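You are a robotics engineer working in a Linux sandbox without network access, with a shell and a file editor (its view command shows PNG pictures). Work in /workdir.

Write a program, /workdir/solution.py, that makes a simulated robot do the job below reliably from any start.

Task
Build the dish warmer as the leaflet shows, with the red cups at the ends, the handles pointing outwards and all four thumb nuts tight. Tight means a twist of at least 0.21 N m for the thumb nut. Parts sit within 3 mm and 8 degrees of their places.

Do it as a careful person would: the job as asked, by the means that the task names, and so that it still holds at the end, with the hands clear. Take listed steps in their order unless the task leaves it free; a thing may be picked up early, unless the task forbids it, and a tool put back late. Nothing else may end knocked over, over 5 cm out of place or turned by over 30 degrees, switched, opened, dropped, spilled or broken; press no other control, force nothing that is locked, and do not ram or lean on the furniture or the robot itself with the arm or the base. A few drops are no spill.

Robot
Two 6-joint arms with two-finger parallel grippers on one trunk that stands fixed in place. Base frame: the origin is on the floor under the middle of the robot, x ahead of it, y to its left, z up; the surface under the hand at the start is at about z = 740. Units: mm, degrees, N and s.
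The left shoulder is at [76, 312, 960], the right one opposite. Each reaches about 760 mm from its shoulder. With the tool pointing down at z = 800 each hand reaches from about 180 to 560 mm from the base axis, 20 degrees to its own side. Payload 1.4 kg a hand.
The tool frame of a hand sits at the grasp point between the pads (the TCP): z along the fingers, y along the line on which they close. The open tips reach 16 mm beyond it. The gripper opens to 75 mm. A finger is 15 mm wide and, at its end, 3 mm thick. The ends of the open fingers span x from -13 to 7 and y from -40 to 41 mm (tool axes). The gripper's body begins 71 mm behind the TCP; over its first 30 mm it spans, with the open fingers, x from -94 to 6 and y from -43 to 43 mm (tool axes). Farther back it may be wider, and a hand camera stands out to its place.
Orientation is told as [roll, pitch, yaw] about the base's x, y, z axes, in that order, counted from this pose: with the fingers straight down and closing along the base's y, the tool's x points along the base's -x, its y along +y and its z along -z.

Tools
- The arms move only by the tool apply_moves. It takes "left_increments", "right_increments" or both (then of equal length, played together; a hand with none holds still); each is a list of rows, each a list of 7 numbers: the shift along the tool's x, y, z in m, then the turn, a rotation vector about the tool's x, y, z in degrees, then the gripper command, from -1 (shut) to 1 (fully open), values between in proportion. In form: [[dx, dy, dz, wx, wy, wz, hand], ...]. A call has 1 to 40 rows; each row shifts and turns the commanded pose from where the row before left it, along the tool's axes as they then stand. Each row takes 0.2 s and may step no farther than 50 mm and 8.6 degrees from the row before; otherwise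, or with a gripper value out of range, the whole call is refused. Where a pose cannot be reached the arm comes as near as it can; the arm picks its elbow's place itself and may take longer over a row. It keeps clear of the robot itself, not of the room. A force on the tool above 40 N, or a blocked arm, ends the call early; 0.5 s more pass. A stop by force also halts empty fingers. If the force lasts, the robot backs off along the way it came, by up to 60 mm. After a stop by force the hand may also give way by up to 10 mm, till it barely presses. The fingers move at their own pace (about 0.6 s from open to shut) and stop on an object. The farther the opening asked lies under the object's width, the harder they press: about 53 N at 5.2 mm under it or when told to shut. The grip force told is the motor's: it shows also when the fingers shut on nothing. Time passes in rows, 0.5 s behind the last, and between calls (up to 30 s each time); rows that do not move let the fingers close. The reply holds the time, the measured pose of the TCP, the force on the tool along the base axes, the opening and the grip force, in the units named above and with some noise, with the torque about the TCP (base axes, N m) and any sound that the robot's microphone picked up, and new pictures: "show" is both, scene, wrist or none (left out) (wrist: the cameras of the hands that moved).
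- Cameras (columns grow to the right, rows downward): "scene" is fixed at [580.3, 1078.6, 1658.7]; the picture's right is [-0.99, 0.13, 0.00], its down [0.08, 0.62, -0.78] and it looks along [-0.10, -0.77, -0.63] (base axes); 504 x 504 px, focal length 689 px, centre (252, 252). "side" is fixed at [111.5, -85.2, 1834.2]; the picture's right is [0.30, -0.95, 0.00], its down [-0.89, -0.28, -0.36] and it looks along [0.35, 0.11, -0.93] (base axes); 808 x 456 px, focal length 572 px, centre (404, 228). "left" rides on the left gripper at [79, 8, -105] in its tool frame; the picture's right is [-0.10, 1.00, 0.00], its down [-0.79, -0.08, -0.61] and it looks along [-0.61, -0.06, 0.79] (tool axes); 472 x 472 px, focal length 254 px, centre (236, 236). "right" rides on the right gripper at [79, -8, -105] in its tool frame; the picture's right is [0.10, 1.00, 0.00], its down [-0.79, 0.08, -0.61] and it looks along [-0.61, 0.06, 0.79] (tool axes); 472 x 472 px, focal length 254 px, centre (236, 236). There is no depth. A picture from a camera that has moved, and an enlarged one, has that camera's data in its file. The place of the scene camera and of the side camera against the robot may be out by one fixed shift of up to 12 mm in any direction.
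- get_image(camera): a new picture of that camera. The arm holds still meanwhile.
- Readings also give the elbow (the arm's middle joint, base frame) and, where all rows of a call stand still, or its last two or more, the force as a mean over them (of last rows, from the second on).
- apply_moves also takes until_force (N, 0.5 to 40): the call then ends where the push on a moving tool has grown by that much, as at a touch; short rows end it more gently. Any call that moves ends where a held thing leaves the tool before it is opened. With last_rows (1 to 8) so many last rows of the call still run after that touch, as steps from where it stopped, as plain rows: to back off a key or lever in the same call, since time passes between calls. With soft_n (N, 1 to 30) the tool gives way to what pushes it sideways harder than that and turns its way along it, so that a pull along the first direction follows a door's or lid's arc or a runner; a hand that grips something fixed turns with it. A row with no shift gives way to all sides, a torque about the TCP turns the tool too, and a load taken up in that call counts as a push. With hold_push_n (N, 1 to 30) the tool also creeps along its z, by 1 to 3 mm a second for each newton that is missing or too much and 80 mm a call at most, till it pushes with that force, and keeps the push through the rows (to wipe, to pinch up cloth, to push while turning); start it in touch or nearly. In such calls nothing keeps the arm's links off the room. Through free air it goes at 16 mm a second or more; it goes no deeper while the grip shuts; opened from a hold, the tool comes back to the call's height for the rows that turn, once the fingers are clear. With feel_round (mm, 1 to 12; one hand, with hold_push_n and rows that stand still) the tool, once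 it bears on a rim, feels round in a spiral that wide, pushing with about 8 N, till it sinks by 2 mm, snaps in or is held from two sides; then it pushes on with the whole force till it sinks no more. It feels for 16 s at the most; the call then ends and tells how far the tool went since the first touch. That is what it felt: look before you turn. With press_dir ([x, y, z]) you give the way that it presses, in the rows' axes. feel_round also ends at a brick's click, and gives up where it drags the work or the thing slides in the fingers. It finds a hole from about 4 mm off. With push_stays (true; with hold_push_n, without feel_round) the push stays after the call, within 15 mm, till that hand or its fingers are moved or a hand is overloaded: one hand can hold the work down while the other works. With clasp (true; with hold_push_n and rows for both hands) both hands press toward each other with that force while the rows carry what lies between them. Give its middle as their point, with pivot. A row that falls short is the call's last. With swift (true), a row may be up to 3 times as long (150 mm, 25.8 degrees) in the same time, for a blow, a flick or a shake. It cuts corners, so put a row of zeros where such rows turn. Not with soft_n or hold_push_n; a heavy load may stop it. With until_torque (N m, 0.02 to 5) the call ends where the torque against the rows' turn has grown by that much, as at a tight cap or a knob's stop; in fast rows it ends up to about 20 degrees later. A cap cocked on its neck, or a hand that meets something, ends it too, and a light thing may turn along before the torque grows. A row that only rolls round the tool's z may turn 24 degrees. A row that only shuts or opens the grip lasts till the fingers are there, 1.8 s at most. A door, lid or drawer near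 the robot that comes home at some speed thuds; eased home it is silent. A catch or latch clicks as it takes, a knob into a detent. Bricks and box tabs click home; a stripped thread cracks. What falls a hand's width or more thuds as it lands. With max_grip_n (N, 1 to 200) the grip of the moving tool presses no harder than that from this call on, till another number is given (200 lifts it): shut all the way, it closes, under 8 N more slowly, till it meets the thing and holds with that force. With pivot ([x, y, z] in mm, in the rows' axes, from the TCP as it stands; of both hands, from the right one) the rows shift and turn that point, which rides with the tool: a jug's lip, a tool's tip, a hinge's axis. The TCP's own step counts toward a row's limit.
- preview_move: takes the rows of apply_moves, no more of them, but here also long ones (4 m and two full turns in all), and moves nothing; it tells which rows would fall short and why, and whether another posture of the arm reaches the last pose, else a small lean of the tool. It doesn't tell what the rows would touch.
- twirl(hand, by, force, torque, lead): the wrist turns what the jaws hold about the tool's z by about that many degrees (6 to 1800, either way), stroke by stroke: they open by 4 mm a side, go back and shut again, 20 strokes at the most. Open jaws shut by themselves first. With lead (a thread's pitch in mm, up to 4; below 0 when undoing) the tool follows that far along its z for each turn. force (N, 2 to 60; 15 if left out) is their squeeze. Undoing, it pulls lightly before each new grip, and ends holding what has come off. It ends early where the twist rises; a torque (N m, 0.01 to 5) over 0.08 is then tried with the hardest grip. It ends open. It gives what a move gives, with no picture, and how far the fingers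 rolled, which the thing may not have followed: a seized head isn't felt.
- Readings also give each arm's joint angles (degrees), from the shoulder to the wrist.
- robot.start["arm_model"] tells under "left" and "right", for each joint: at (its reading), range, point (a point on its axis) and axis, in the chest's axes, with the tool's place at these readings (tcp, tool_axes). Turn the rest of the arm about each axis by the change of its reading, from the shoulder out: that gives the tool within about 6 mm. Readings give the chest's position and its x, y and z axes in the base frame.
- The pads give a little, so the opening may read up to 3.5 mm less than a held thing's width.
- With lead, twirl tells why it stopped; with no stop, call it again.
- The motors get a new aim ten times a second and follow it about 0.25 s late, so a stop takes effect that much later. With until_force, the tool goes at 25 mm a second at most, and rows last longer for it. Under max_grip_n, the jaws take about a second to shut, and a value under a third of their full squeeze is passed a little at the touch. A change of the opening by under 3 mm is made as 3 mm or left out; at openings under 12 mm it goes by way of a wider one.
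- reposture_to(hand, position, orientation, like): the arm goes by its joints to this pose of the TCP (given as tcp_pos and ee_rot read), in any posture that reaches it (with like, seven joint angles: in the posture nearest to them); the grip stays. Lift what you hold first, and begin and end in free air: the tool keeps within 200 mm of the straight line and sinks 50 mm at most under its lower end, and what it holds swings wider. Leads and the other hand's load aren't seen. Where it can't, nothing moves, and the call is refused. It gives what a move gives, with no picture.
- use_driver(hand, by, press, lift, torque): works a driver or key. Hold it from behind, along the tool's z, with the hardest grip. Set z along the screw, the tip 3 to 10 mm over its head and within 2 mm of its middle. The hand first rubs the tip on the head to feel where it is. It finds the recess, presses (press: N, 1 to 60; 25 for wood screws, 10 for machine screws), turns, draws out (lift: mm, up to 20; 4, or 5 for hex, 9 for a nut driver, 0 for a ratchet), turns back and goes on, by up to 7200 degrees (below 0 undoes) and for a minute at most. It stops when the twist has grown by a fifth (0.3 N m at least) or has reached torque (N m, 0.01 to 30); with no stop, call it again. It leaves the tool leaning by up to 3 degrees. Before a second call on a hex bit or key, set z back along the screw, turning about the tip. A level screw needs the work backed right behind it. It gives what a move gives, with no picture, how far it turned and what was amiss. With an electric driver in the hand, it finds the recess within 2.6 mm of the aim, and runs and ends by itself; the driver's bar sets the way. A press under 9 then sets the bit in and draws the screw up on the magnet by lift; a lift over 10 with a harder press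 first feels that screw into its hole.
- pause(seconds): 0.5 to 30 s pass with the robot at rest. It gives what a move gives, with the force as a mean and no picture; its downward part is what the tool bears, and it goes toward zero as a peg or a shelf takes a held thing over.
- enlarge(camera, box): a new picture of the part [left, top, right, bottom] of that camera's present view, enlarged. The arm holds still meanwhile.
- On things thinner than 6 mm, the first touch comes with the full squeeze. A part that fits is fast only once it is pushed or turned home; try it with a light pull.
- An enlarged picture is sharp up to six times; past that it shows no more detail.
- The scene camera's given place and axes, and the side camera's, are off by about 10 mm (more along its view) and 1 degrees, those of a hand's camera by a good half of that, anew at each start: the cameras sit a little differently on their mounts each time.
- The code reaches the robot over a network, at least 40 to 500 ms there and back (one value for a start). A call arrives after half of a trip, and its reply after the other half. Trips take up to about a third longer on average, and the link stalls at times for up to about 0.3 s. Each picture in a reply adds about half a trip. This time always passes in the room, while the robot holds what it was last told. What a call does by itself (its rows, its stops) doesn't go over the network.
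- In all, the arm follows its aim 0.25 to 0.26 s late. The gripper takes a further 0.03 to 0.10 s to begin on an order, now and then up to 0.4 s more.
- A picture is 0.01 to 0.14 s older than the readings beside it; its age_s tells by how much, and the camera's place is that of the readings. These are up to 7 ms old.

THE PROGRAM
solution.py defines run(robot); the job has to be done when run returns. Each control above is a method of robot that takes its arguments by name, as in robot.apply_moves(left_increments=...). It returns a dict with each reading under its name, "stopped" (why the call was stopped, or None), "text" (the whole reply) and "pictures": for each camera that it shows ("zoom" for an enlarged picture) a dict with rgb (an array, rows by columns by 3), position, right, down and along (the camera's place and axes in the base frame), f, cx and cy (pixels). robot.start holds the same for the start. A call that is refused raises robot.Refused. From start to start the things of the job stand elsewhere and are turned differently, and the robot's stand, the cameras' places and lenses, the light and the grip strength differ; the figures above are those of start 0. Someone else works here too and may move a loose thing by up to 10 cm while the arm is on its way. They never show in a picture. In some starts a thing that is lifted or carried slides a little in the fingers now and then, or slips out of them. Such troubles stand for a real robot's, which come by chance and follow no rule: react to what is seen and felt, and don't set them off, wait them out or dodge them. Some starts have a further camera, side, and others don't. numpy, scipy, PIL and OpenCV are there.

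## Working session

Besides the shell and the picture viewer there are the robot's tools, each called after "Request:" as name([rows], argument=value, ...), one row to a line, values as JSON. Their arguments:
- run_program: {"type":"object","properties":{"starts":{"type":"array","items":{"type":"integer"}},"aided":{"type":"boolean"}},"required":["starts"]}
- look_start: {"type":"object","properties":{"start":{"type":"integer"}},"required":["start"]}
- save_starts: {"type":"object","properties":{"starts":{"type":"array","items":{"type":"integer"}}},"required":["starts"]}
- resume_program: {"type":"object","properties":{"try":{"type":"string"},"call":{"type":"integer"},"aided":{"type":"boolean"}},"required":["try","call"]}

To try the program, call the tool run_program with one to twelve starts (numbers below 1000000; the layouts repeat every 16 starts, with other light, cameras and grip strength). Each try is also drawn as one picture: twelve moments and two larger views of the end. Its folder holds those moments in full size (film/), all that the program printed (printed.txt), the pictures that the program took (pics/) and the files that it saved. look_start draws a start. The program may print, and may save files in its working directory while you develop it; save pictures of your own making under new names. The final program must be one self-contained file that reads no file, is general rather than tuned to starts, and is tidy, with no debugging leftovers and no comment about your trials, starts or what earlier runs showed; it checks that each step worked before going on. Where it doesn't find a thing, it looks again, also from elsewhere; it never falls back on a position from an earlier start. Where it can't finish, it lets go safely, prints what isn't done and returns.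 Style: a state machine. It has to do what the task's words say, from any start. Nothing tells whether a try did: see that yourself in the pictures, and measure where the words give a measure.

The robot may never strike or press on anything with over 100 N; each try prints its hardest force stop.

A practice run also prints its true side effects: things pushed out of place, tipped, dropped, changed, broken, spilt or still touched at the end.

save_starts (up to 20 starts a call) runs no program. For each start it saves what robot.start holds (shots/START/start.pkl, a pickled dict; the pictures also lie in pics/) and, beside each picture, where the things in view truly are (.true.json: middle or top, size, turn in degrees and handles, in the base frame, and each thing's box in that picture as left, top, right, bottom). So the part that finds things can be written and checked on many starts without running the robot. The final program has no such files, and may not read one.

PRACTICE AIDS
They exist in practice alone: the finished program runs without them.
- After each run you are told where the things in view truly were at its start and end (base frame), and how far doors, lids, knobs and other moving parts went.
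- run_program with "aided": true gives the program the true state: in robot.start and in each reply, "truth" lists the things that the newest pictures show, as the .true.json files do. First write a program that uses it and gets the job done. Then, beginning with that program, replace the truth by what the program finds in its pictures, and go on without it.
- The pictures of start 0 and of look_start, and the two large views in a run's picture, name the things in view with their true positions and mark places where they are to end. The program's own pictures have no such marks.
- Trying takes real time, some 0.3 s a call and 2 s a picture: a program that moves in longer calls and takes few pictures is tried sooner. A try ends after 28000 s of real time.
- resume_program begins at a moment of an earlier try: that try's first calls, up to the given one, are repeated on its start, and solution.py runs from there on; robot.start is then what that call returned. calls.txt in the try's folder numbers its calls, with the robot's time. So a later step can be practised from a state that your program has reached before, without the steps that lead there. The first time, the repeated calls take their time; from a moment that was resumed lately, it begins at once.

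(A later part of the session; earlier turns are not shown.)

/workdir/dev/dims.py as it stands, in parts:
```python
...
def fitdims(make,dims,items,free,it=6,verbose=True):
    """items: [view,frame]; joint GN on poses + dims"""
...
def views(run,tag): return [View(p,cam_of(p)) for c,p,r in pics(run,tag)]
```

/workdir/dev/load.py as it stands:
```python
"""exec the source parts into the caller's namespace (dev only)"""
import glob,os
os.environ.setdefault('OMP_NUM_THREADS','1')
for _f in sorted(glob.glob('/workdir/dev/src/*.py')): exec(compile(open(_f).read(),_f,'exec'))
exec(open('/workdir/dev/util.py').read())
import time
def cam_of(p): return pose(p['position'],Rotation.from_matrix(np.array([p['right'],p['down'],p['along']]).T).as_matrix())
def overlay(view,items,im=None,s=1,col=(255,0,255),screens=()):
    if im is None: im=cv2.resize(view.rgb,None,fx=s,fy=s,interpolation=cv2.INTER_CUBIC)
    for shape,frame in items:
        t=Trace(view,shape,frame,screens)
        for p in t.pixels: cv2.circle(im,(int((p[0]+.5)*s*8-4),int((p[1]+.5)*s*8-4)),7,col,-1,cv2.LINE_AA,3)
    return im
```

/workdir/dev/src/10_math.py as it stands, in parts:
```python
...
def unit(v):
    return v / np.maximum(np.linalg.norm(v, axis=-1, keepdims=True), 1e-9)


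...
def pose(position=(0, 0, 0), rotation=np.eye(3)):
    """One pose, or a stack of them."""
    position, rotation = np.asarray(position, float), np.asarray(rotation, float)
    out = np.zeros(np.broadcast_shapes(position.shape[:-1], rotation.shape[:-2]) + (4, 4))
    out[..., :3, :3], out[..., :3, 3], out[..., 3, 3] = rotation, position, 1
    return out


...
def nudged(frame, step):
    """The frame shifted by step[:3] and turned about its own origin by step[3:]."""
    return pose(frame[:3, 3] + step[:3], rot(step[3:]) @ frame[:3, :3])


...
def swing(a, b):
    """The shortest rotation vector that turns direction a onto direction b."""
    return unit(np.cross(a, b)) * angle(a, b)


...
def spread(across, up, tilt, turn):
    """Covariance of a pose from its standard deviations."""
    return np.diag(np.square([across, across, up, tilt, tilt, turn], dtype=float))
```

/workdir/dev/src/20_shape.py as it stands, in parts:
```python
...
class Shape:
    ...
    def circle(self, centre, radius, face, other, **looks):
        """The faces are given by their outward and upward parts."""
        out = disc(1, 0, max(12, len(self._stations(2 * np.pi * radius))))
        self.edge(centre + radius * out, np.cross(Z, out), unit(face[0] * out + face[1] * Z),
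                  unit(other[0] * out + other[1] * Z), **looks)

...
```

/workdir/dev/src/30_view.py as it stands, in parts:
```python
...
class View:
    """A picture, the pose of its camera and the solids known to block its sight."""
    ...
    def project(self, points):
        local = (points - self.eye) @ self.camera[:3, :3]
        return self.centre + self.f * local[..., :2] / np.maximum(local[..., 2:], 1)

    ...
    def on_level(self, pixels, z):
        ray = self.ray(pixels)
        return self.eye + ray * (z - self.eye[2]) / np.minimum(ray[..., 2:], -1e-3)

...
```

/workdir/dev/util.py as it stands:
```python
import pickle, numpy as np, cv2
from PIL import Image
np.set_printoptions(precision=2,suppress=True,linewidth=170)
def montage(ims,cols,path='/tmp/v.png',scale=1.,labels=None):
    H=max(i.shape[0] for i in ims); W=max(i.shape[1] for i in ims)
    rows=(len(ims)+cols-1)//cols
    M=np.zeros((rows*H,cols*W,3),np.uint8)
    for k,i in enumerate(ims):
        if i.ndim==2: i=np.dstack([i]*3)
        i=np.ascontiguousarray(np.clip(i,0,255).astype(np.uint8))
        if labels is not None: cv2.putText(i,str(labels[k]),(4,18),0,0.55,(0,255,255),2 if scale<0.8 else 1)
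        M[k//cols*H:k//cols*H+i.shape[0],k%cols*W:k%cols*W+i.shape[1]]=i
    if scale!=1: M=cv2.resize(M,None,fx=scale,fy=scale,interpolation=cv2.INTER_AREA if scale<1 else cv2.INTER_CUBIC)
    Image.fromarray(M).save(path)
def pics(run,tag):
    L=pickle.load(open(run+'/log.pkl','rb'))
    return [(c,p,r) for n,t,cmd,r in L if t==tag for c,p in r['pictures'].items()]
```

View /tmp/v.png

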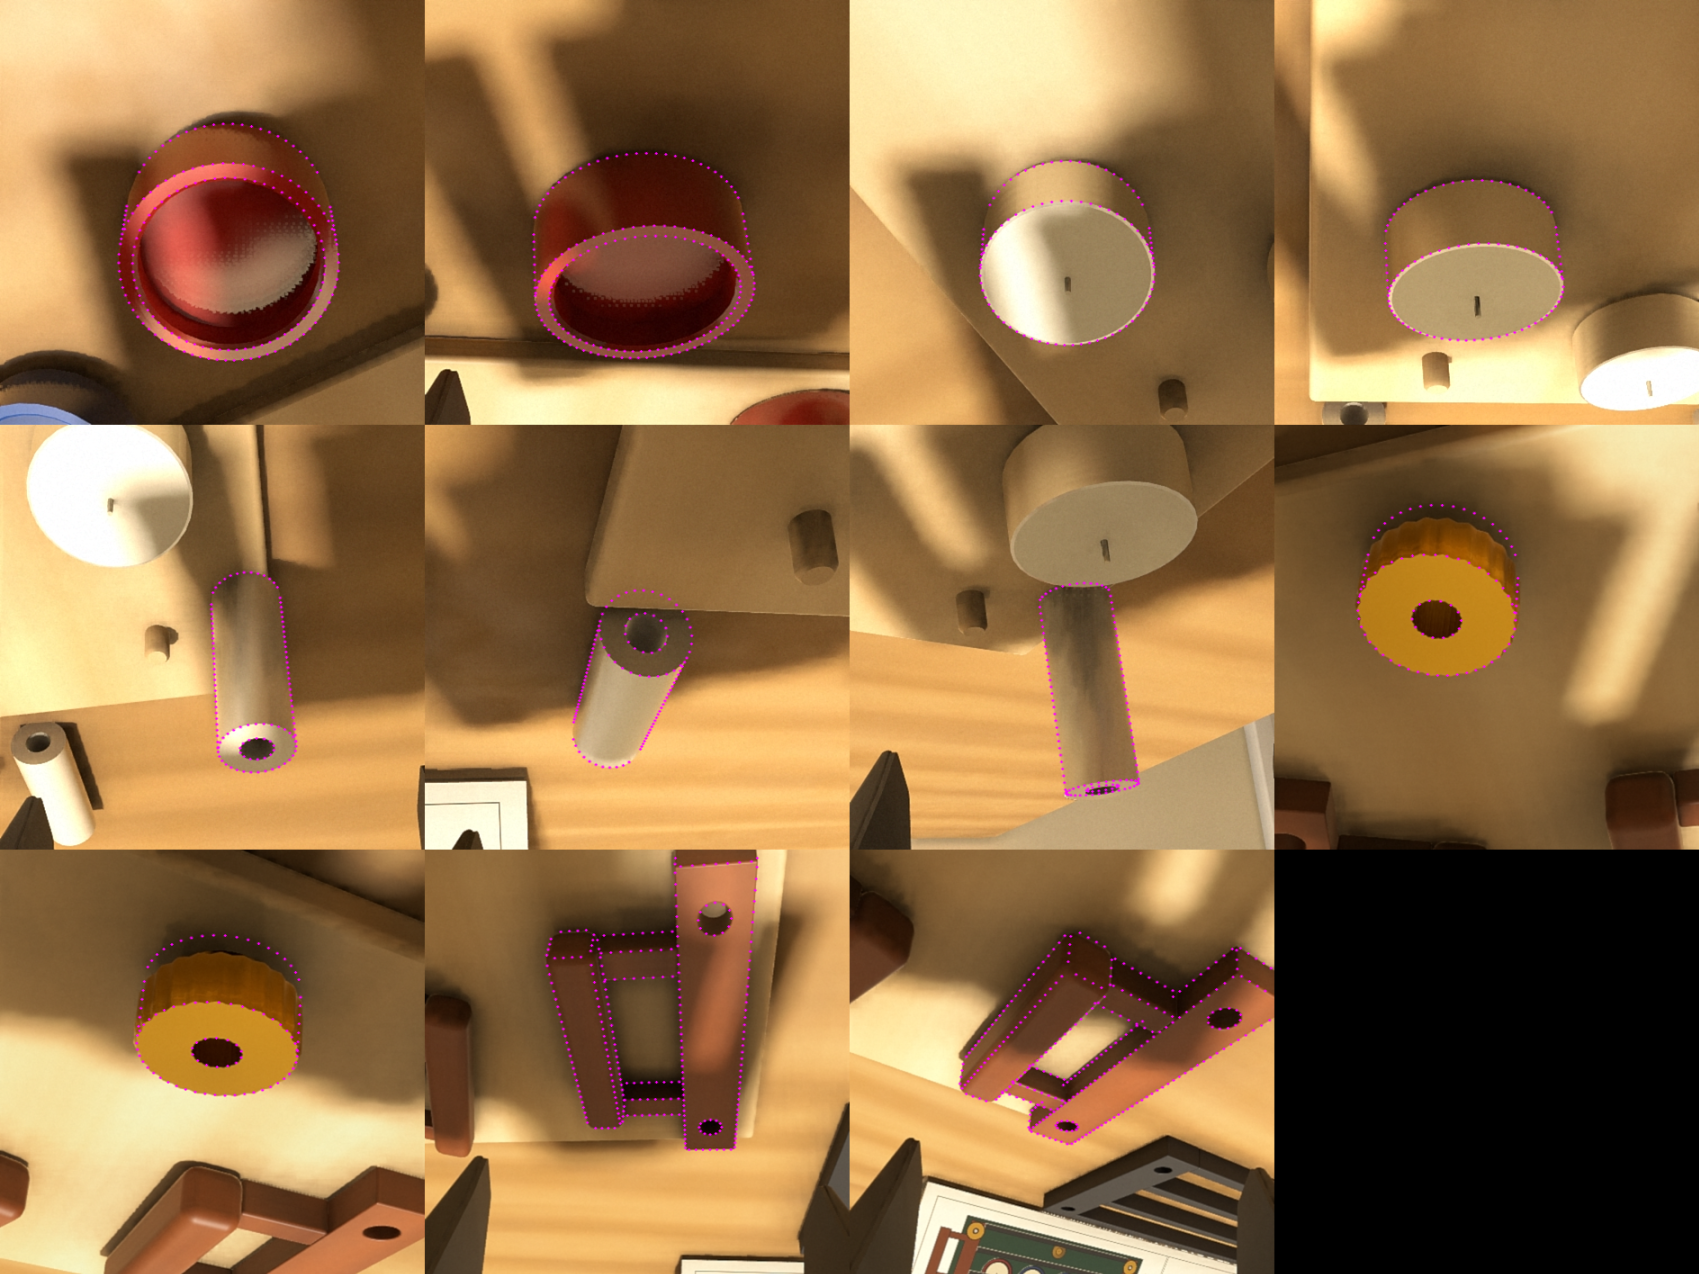

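```bash
cd /workdir; cat > /tmp/a.py <<'E'
exec(open('/workdir/dev/dims.py').read())
R='runs/005_start0'; ims=[]
def go(make,dims,free,vs,Ts,D=spread(10,6,3,3),it=8):
    sh=make(**dims); items=[]
    for v,T in zip(vs,Ts):
        t0=time.time(); best=max((fit([v],sh,T,D) for _ in range(5)),key=lambda f:f.support); items.append([v,best.frame])
        print('  sup %.2f seen %.2f'%(best.support,best.seen),gap(T,best.frame),best.frame[:3,3])
    for _ in range(4): dims=fitdims(make,dims,items,free,it,_==3)
    for v,T in items: ims.append(overlay(v,[(make(**dims),T)]))
vs=views(R,'snuffer'); Ts=[]
for v,a,b in zip(vs,[(278,211),(278,237)],[(128,281),(94,208)]):
    A,B=v.on_level(np.array([a,b],float),760); d=unit(B-A); print(np.linalg.norm(B-A)); Ts.append(pose(A+12*d,rot(swing(Z,d))))
v2=views('runs/005_start3','snuffer')
for v,a in zip(v2,[(452,270),(416,222)]):
    Ts.append(pose(v.on_level(np.array(a,float),748+38)-26*Z))
go(snuffer_shape,dict(r=12.0, z1=12.0, r2=4.0, z2=33.0, r3=5.5, z3=38.0, hole=4.7),'z1 r2 z2 r3 z3 hole'.split(),vs+v2,Ts,spread(3,6,5,5))
g=pose([642,3,754],rot([0,0,-90]))
go(grid_shape,dict(end=22.0, hole=4.8, outer=10.0, mid=18.0, w=8.0, lo=-6.0, hi=6.0, bev=0.6),'end hole outer mid w lo hi'.split(),views(R,'grid'),[g]*2,spread(6,6,1.5,1.5))
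for c,p,r in pics('runs/004_start0','fingers')[:6]: ims.append(p['rgb'])
montage(ims,4,'/tmp/v.png',0.9)
for c,p,r in pics('runs/004_start0','fingers'): print(c,round(p['f']),round(p['cx']),round(p['cy']),r.get('left_grip_width'),r.get('right_grip_width'))
E
python3 /tmp/a.py
```

```text
34.610179538100496
35.14824925324761
  sup 0.63 seen 1.00 [-0.52  0.16  0.52  1.63  0.04  0.08] [ 544.2  -453.25  760.52]
  sup 0.63 seen 1.00 [ 3.86 -0.11 -2.34  2.68  0.    2.12] [ 540.76 -461.24  757.66]
  sup 0.83 seen 0.58 [ 6.41  2.09 -2.49  1.05 -5.92  0.01] [ 568.23 -369.96  757.51]
  sup 0.61 seen 0.67 [ 4.29 -1.65 -2.46  0.38 -0.48  0.  ] [ 566.89 -365.24  757.54]
{'z1': (12.28, 0.08), 'r2': (3.89, 0.03), 'z2': (30.1, 0.08), 'r3': (5.48, 0.02), 'z3': (34.94, 0.06), 'hole': (4.36, 0.04)} rms 0.39
  sup 0.60 seen 0.55 [-2.48  4.1   1.96  2.27  0.21  0.49] [639.52   7.1  755.96]
  sup 0.73 seen 0.92 [-1.43 -3.26 -3.05  0.7  -0.8  -1.32] [640.57  -0.26 750.95]
{'end': (22.49, 0.07), 'hole': (4.7, 0.03), 'outer': (7.73, 0.04), 'mid': (19.03, 0.02), 'w': (8.04, 0.05), 'lo': (-5.71, 0.04), 'hi': (6.03, 0.03)} rms 0.41
left 254 236 236 75.0 75.0
zoom 600 236 179 None None
left 254 236 236 49.0 75.0
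zoom 600 236 179 None None
left 254 236 236 22.9 75.0
zoom 600 236 179 None None
left 254 236 236 0.0 75.0
zoom 600 236 179 None None
right 254 236 236 75.0 75.0
zoom 600 236 179 None None
right 254 236 236 75.0 49.0
zoom 600 236 179 None None
right 254 236 236 75.0 22.9
zoom 600 236 179 None None
right 254 236 236 75.0 0.0
zoom 600 236 179 None None
```

View /tmp/v.png

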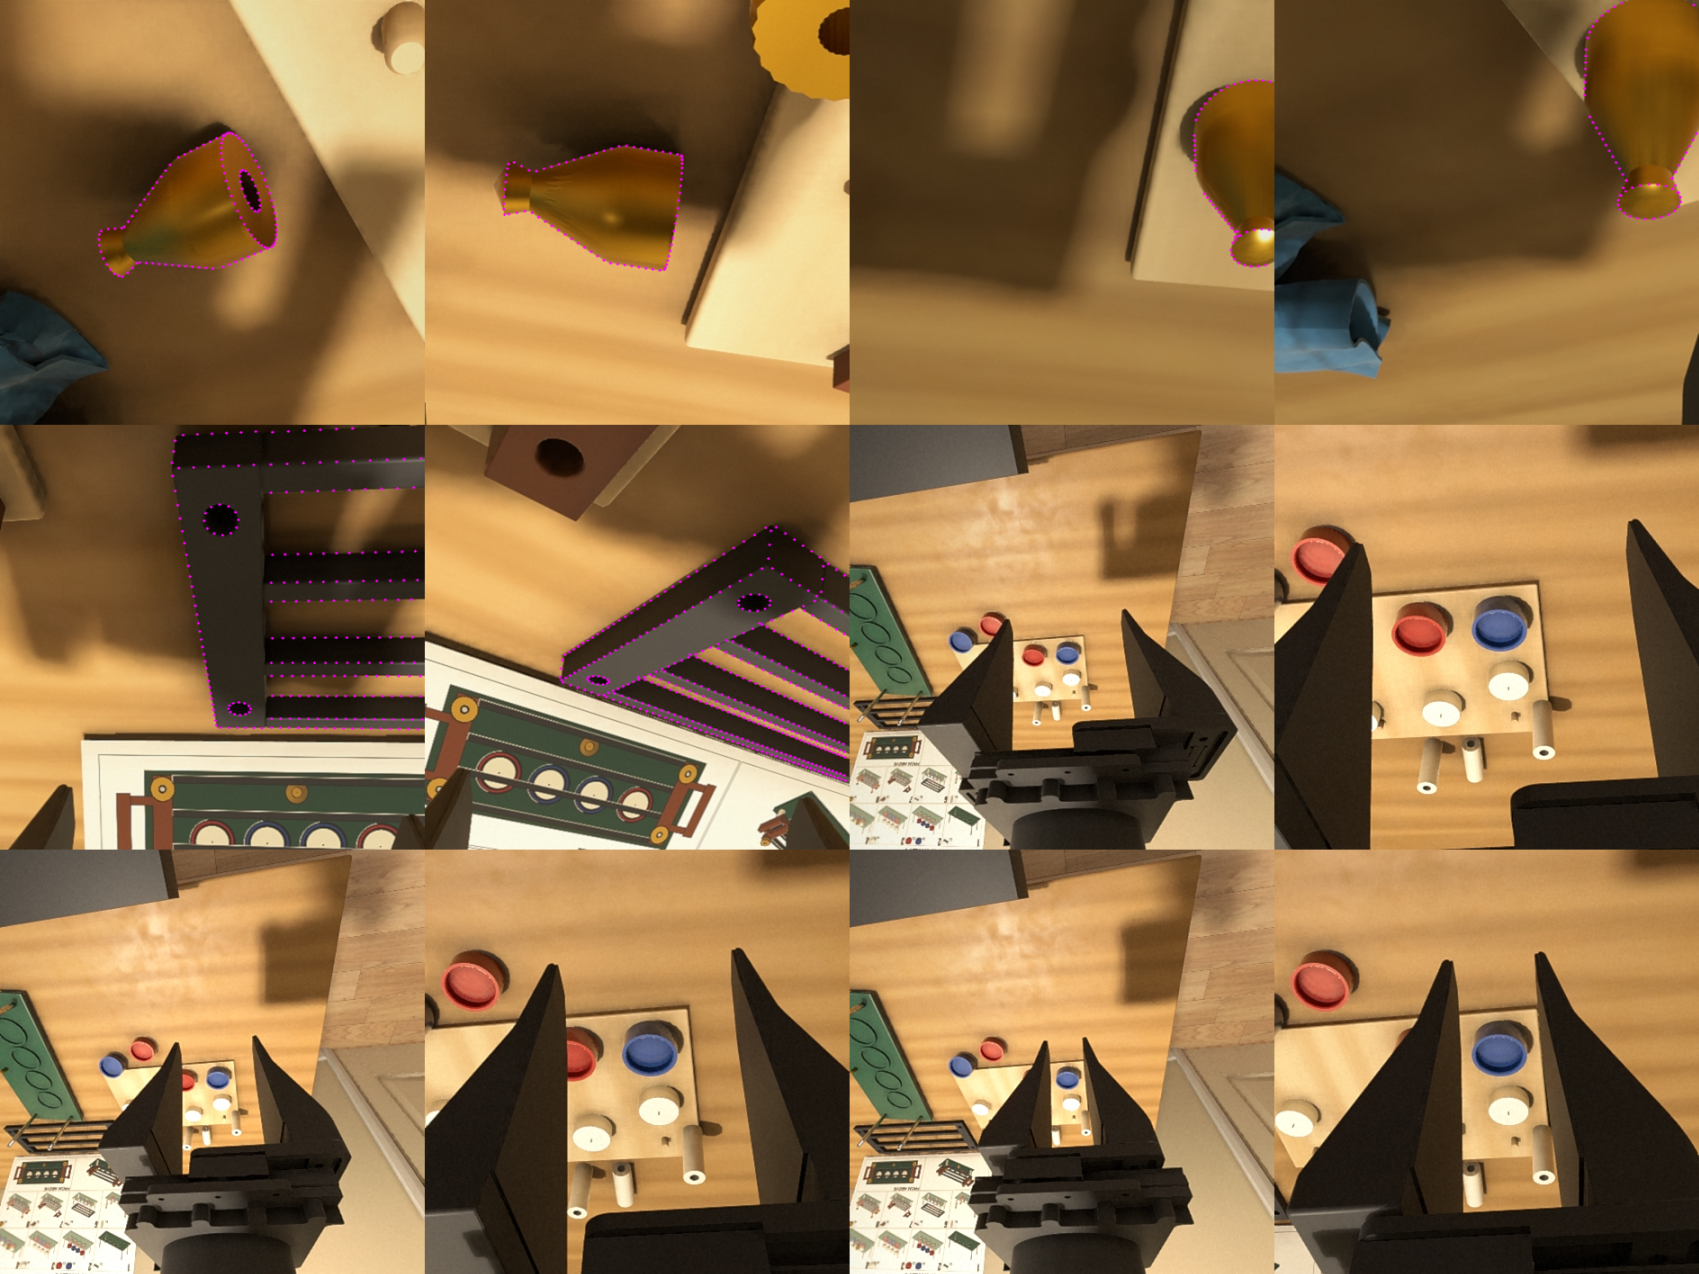

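```bash
cd /workdir; cat > dev/fing.py <<'E'
exec(open('/workdir/dev/load.py').read())
from scipy.optimize import least_squares
def rpy(r): return Rotation.from_euler('xyz',r,degrees=True).as_matrix()@DOWN
data=[]  # (hand id, mount, f, c, w, side, which, pts)
mounts=[]
def bounds(p,mount,w,zmax):
    g=p['rgb'].astype('f').max(2); g=cv2.GaussianBlur(g,(0,0),0.6); v=View(p,mount); out=[]
    k=p['f']/254
    for s in(-1,1):
        m=(g<62).astype(np.uint8); m=cv2.morphologyEx(m,cv2.MORPH_OPEN,np.ones((3,3)))
        n,lab=cv2.connectedComponents(m); 
        u,r=v.project(np.array([-15,s*(w/2+2),-35.])).astype(int); 
        ids=lab[r-3:r+4,max(0,u-int(14*k)):u+int(14*k)]; ids=ids[ids>0]
        if not len(ids): continue
        M=lab==np.bincount(ids).argmax(); cu=v.project(np.array([0,0,16.]))
        out.append((s,M))
    return out
for s in(0,3,12,9):
    L=pickle.load(open(f'runs/004_start{s}/log.pkl','rb')); st=L[0][3]; E=[e for e in L if e[1]=='fingers']
    for hi,h in enumerate(HANDS):
        ms=[inv(pose(e[3][h+'_tcp_pos'],rpy(e[3][h+'_ee_rot'])))@cam_of(e[3]['pictures'][h]) for e in L if h in e[3].get('pictures',{}) and h+'_tcp_pos' in e[3]]
        m=pose(np.mean([x[:3,3] for x in ms],0),Rotation.from_matrix([x[:3,:3] for x in ms]).mean().as_matrix())
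        print(s,h,m[:3,3],m[:3,2],m[:3,0]); mounts.append(m)
        for j in range(4):
            a,b=E[hi*8+2*j],E[hi*8+2*j+1]; data.append((len(mounts)-1,b[3]['pictures']['zoom'],a[3][h+'_grip_width']))
pickle.dump((data,mounts),open('/tmp/fing.pkl','wb'))
ims=[]
for i,p,w in data[::4]+data[3::8]:
    v=View(p,mounts[i]); im=v.rgb.copy()
    for s in(-1,1):
        for z in range(16,-50,-8):
            for x in(6,-13): cv2.circle(im,tuple(v.project(np.array([x,s*w/2,z])).astype(int)),2,(0,255,255) if x>0 else (255,0,255),-1)
    ims.append(im)
montage(ims,4,'/tmp/v.png',0.8)
E
python3 dev/fing.py
```

```text
0 left [  79.14    8.65 -104.55] [-0.61 -0.06  0.79] [-0.1  1.  -0. ]
0 right [  79.4    -8.03 -103.92] [-0.61  0.06  0.79] [ 0.1  1.  -0. ]
3 left [  78.97    6.95 -104.46] [-0.61 -0.06  0.79] [-0.1  1.   0. ]
3 right [  79.43   -7.51 -103.92] [-0.61  0.06  0.79] [0.1 1.  0. ]
12 left [  78.62    8.37 -104.49] [-0.61 -0.06  0.79] [-0.1  1.   0. ]
12 right [  79.54   -7.85 -103.95] [-0.61  0.06  0.79] [ 0.1  1.  -0. ]
9 left [  79.68    8.38 -104.65] [-0.61 -0.06  0.79] [-0.1  1.  -0. ]
9 right [  79.26   -7.9  -104.08] [-0.61  0.06  0.79] [ 0.1  1.  -0. ]
```

View /tmp/v.png

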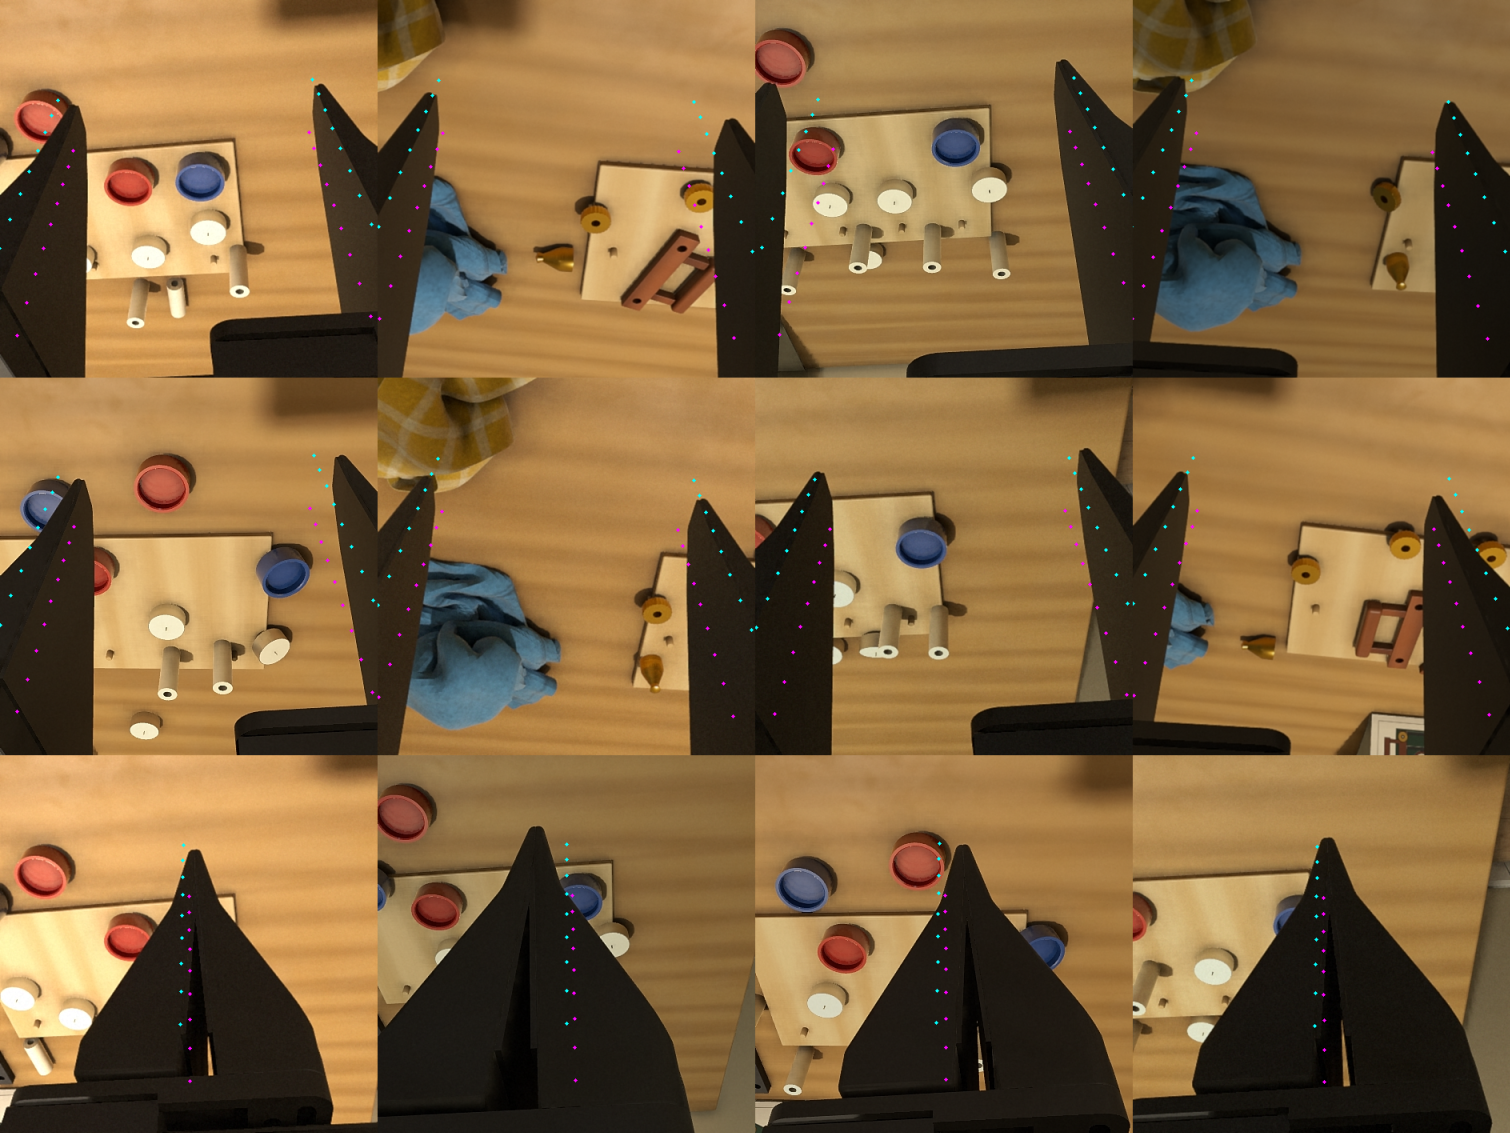

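```bash
cd /workdir; cat > dev/fing2.py <<'E'
exec(open('/workdir/dev/load.py').read())
from scipy.optimize import least_squares
def rpy(r): return Rotation.from_euler('xyz',r,degrees=True).as_matrix()@DOWN
data,mounts=pickle.load(open('/tmp/fing.pkl','rb'))
data=[d for d in data if d[2]>5]
for s in range(16):
    if s in(0,3,9,12): continue
    S=pickle.load(open(f'shots/{s}/start.pkl','rb'))
    for h in HANDS:
        mounts.append(inv(pose(S[h+'_tcp_pos'],rpy(S[h+'_ee_rot'])))@cam_of(S['pictures'][h])); data.append((len(mounts)-1,S['pictures'][h],S[h+'_grip_width']))
obs=[]
for i,p,w in data:
    v=View(p,mounts[i]); k=p['f']/254; g=np.sqrt(p['rgb'].astype('f').max(2)+4)*16; m=(g<145).astype(np.uint8)
    m=cv2.morphologyEx(m,cv2.MORPH_OPEN,np.ones((3,3))); r0=int(v.project(np.array([6,0,16.]))[1]); rend=int(r0+72*k)
    m[rend:]=0; m[:max(0,int(r0-25*k))]=0; n,lab,st,ce=cv2.connectedComponentsWithStats(m)
    ids=[j for j in range(1,n) if st[j,1]+st[j,3]==rend and st[j,4]>700*k*k and st[j,1]>r0-24*k]
    if len(ids)!=2: print('skip',i,w,len(ids)); continue
    ids.sort(key=lambda j:ce[j,0])
    for s,j in zip((-1,1),ids):
        M=lab==j; top=st[j,1]; o=[];inn=[]
        for r in range(top+int(3*k),rend-1,int(1+k)):
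            c=np.flatnonzero(M[r]); 
            for cc,d,Lst in((c[0],-1,o if s<0 else inn),(c[-1],1,inn if s<0 else o)):
                if 6<cc<465:
                    pr=g[r,cc+d*np.arange(-3,5)]
                    if pr[-1]-pr[0]>50: Lst.append((cc+d*(-3.5+np.clip((pr[-1]-pr)/(pr[-1]-pr[0]),0,1).sum()),r))
        c=int(round(np.flatnonzero(M[top+1]).mean())); pr=g[top+3-np.arange(8),c]
        tip=(np.flatnonzero(M[top+1]).mean(),top+3.5-np.clip((pr[-1]-pr)/(pr[-1]-pr[0]),0,1).sum())
        obs.append((i,v,w,s,np.array(o).reshape(-1,2),np.array(inn).reshape(-1,2),np.array(tip)))
ZO=np.array([15,8,0,-5,-10,-20,-40.]); XI=np.array([3,-4,-12,-22,-36,-60,-90.])
x0=np.r_[np.full(7,6.),[3,4,6,8,11,17,30], [16,16,12,3,-10,-33,-62],np.zeros(7), 4,1.5, np.zeros(6*len(mounts))]
def curves(x): return np.c_[x[:7],x[7:14],ZO],np.c_[XI,x[21:28],x[14:21]],np.array([x[28],x[29],15.7])
def res(x):
    O,I,tip=curves(x); out=[]
    for i,v,w,s,o,inn,t in obs:
        v.camera=nudged(mounts[i],x[30+6*i:36+6*i]); f=lambda P:v.project((P+[0,w/2,0])*[1,s,1]); k=1
        for C,pts in((O,o),(I,inn)):
            q=f(C); od=np.argsort(q[:,1]); out.append((np.interp(pts[:,1],q[od,1],q[od,0])-pts[:,0])*(pts[:,1]<q[:,1].max()))
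        out.append((f(tip)-t)*[.5,2])
    out.append((x[30:].reshape(-1,6)/[5,5,7,.5,.5,.5]).ravel()*.7); out.append((x[:7]-6)*.1); out.append(x[21:28]*.3); out.append((x[14:21]-x0[14:21])*.1)
    return np.concatenate(out)
x=x0
for sc in(10,2,.5): s=least_squares(res,x,loss='soft_l1',f_scale=sc,max_nfev=12); x=s.x
print(*curves(x),sep='\n'); r=res(x); print(np.median(abs(r)),len(obs)); d=x[30:].reshape(-1,6); print(d[:8]); print(d.mean(0),d.std(0))
E
time python3 dev/fing2.py
```

```text
skip 6 75.0 1
skip 13 75.0 1
[[  6.23   3.16  15.  ]
 [  6.19   4.43   8.  ]
 [  6.21   5.84   0.  ]
 [  6.21   6.73  -5.  ]
 [  6.34   7.57 -10.  ]
 [  6.48  11.61 -20.  ]
 [  6.24  20.22 -40.  ]]
[[  3.     0.29  17.66]
 [ -4.     0.16  17.78]
 [-12.     0.12   9.84]
 [-22.     0.37  -1.22]
 [-36.     1.55 -16.96]
 [-60.     0.   -33.  ]
 [-90.     0.   -62.  ]]
[ 7.29  1.57 15.7 ]
0.18405952904189604 92
[[  8.86  -2.05  -6.96   0.2   -0.55   0.11]
 [ -5.73  -3.68  17.47  -0.1   -0.05  -0.18]
 [-11.72   5.32   8.35  -0.5    0.51  -0.84]
 [ -1.68   1.63   2.23   0.15   0.24  -0.32]
 [  3.32  -5.69  -1.17   0.12  -0.28   0.51]
 [  1.71   0.55   7.93   0.09   0.11   0.14]
 [ -1.27  -3.84   0.17  -0.29  -0.2   -0.11]
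 [  6.55   2.54  -1.71   0.18   0.38  -0.51]]
[-0.12 -0.32  1.7  -0.21  0.07 -0.03] [5.51 4.23 6.84 0.77 0.37 0.35]
real	0m32.672s
user	0m32.369s
sys	0m0.296s
```

```bash
cd /workdir; python3 -c "
import pickle,numpy as np
np.set_printoptions(precision=4,suppress=True,linewidth=170)
for s in (0,5):
  S=pickle.load(open(f'shots/{s}/start.pkl','rb'))
  m=S['arm_model']['left']
  print({k:np.array(v) for k,v in m.items()} if s==0 else m['point'][:2]); print([(k,S[k]) for k in S if 'chest' in k], S['left_joint angles'])
print(S.keys(), S['pictures']['left'].keys(), repr(S['pictures']['left']['right']), repr(S['left_tcp_pos']))
"
```

```text
{'at': array([-37.65,   4.93,   0.  ,  95.65,  80.22,  90.29, -36.77]), 'range': array([[-148.,  173.],
       [ -88.,  118.],
       [   0.,    0.],
       [   2.,  175.],
       [ -88.,   88.],
       [   2.,  178.],
       [-118.,  118.]]), 'point': array([[ 60. , 300. , -40.9],
       [ 75.9, 312.2,   0. ],
       [ 75.9, 312.2,   0. ],
       [ 93.8, 326.1, 263. ],
       [293.2, 479.9, 277. ],
       [323.7, 503.4, 202.5],
       [291.9, 479.1, 167.7]]), 'axis': array([[ 0.    ,  0.    , -1.    ],
       [-0.6109,  0.7917,  0.    ],
       [ 0.    ,  0.    ,  0.    ],
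       [-0.6109,  0.7917,  0.    ],
       [-0.6109,  0.7917,  0.    ],
       [ 0.7917,  0.6108, -0.014 ],
       [ 0.0142,  0.0045,  0.9999]]), 'slides': array([False, False, False, False, False, False, False]), 'tcp': array([246. , 477.9,  37.4]), 'tool_axes': array([[-0.9998, -0.0154,  0.0143],
       [-0.0154,  0.9999, -0.0043],
       [-0.0142, -0.0045, -0.9999]])}
[('chest position', [-0.2, 0.1, 960.1]), ('chest axes', [[1.0, 0.0004, 0.0], [-0.0004, 1.0, 0.0], [0.0, 0.0, 1.0]])] [-37.7, 4.9, 0.0, 95.6, 80.2, 90.3, -36.8]
[[60.0, 300.0, -40.9], [75.6, 312.5, 0.0]]
[('chest position', [-0.1, -0.1, 960.1]), ('chest axes', [[1.0, 0.0, 0.0], [0.0, 1.0, 0.0], [0.0, 0.0, 1.0]])] [-38.9, 4.4, 0.0, 95.6, 79.3, 90.2, -38.2]
dict_keys(['stopped', 'text', 'time', 'left_tcp_pos', 'left_ee_rot', 'left_contact_force', 'left_wrist_torque', 'left_grip_width', 'left_grip_force', 'left_joint angles', 'left_elbow', 'right_tcp_pos', 'right_ee_rot', 'right_contact_force', 'right_wrist_torque', 'right_grip_width', 'right_grip_force', 'right_joint angles', 'right_elbow', 'chest position', 'chest axes', 'pictures', 'arm_model']) dict_keys(['position', 'right', 'down', 'along', 'f', 'cx', 'cy', 'age_s', 'rgb']) array([0.084 , 0.9964, 0.0111]) [245.3, 485.3, 999.4]
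```

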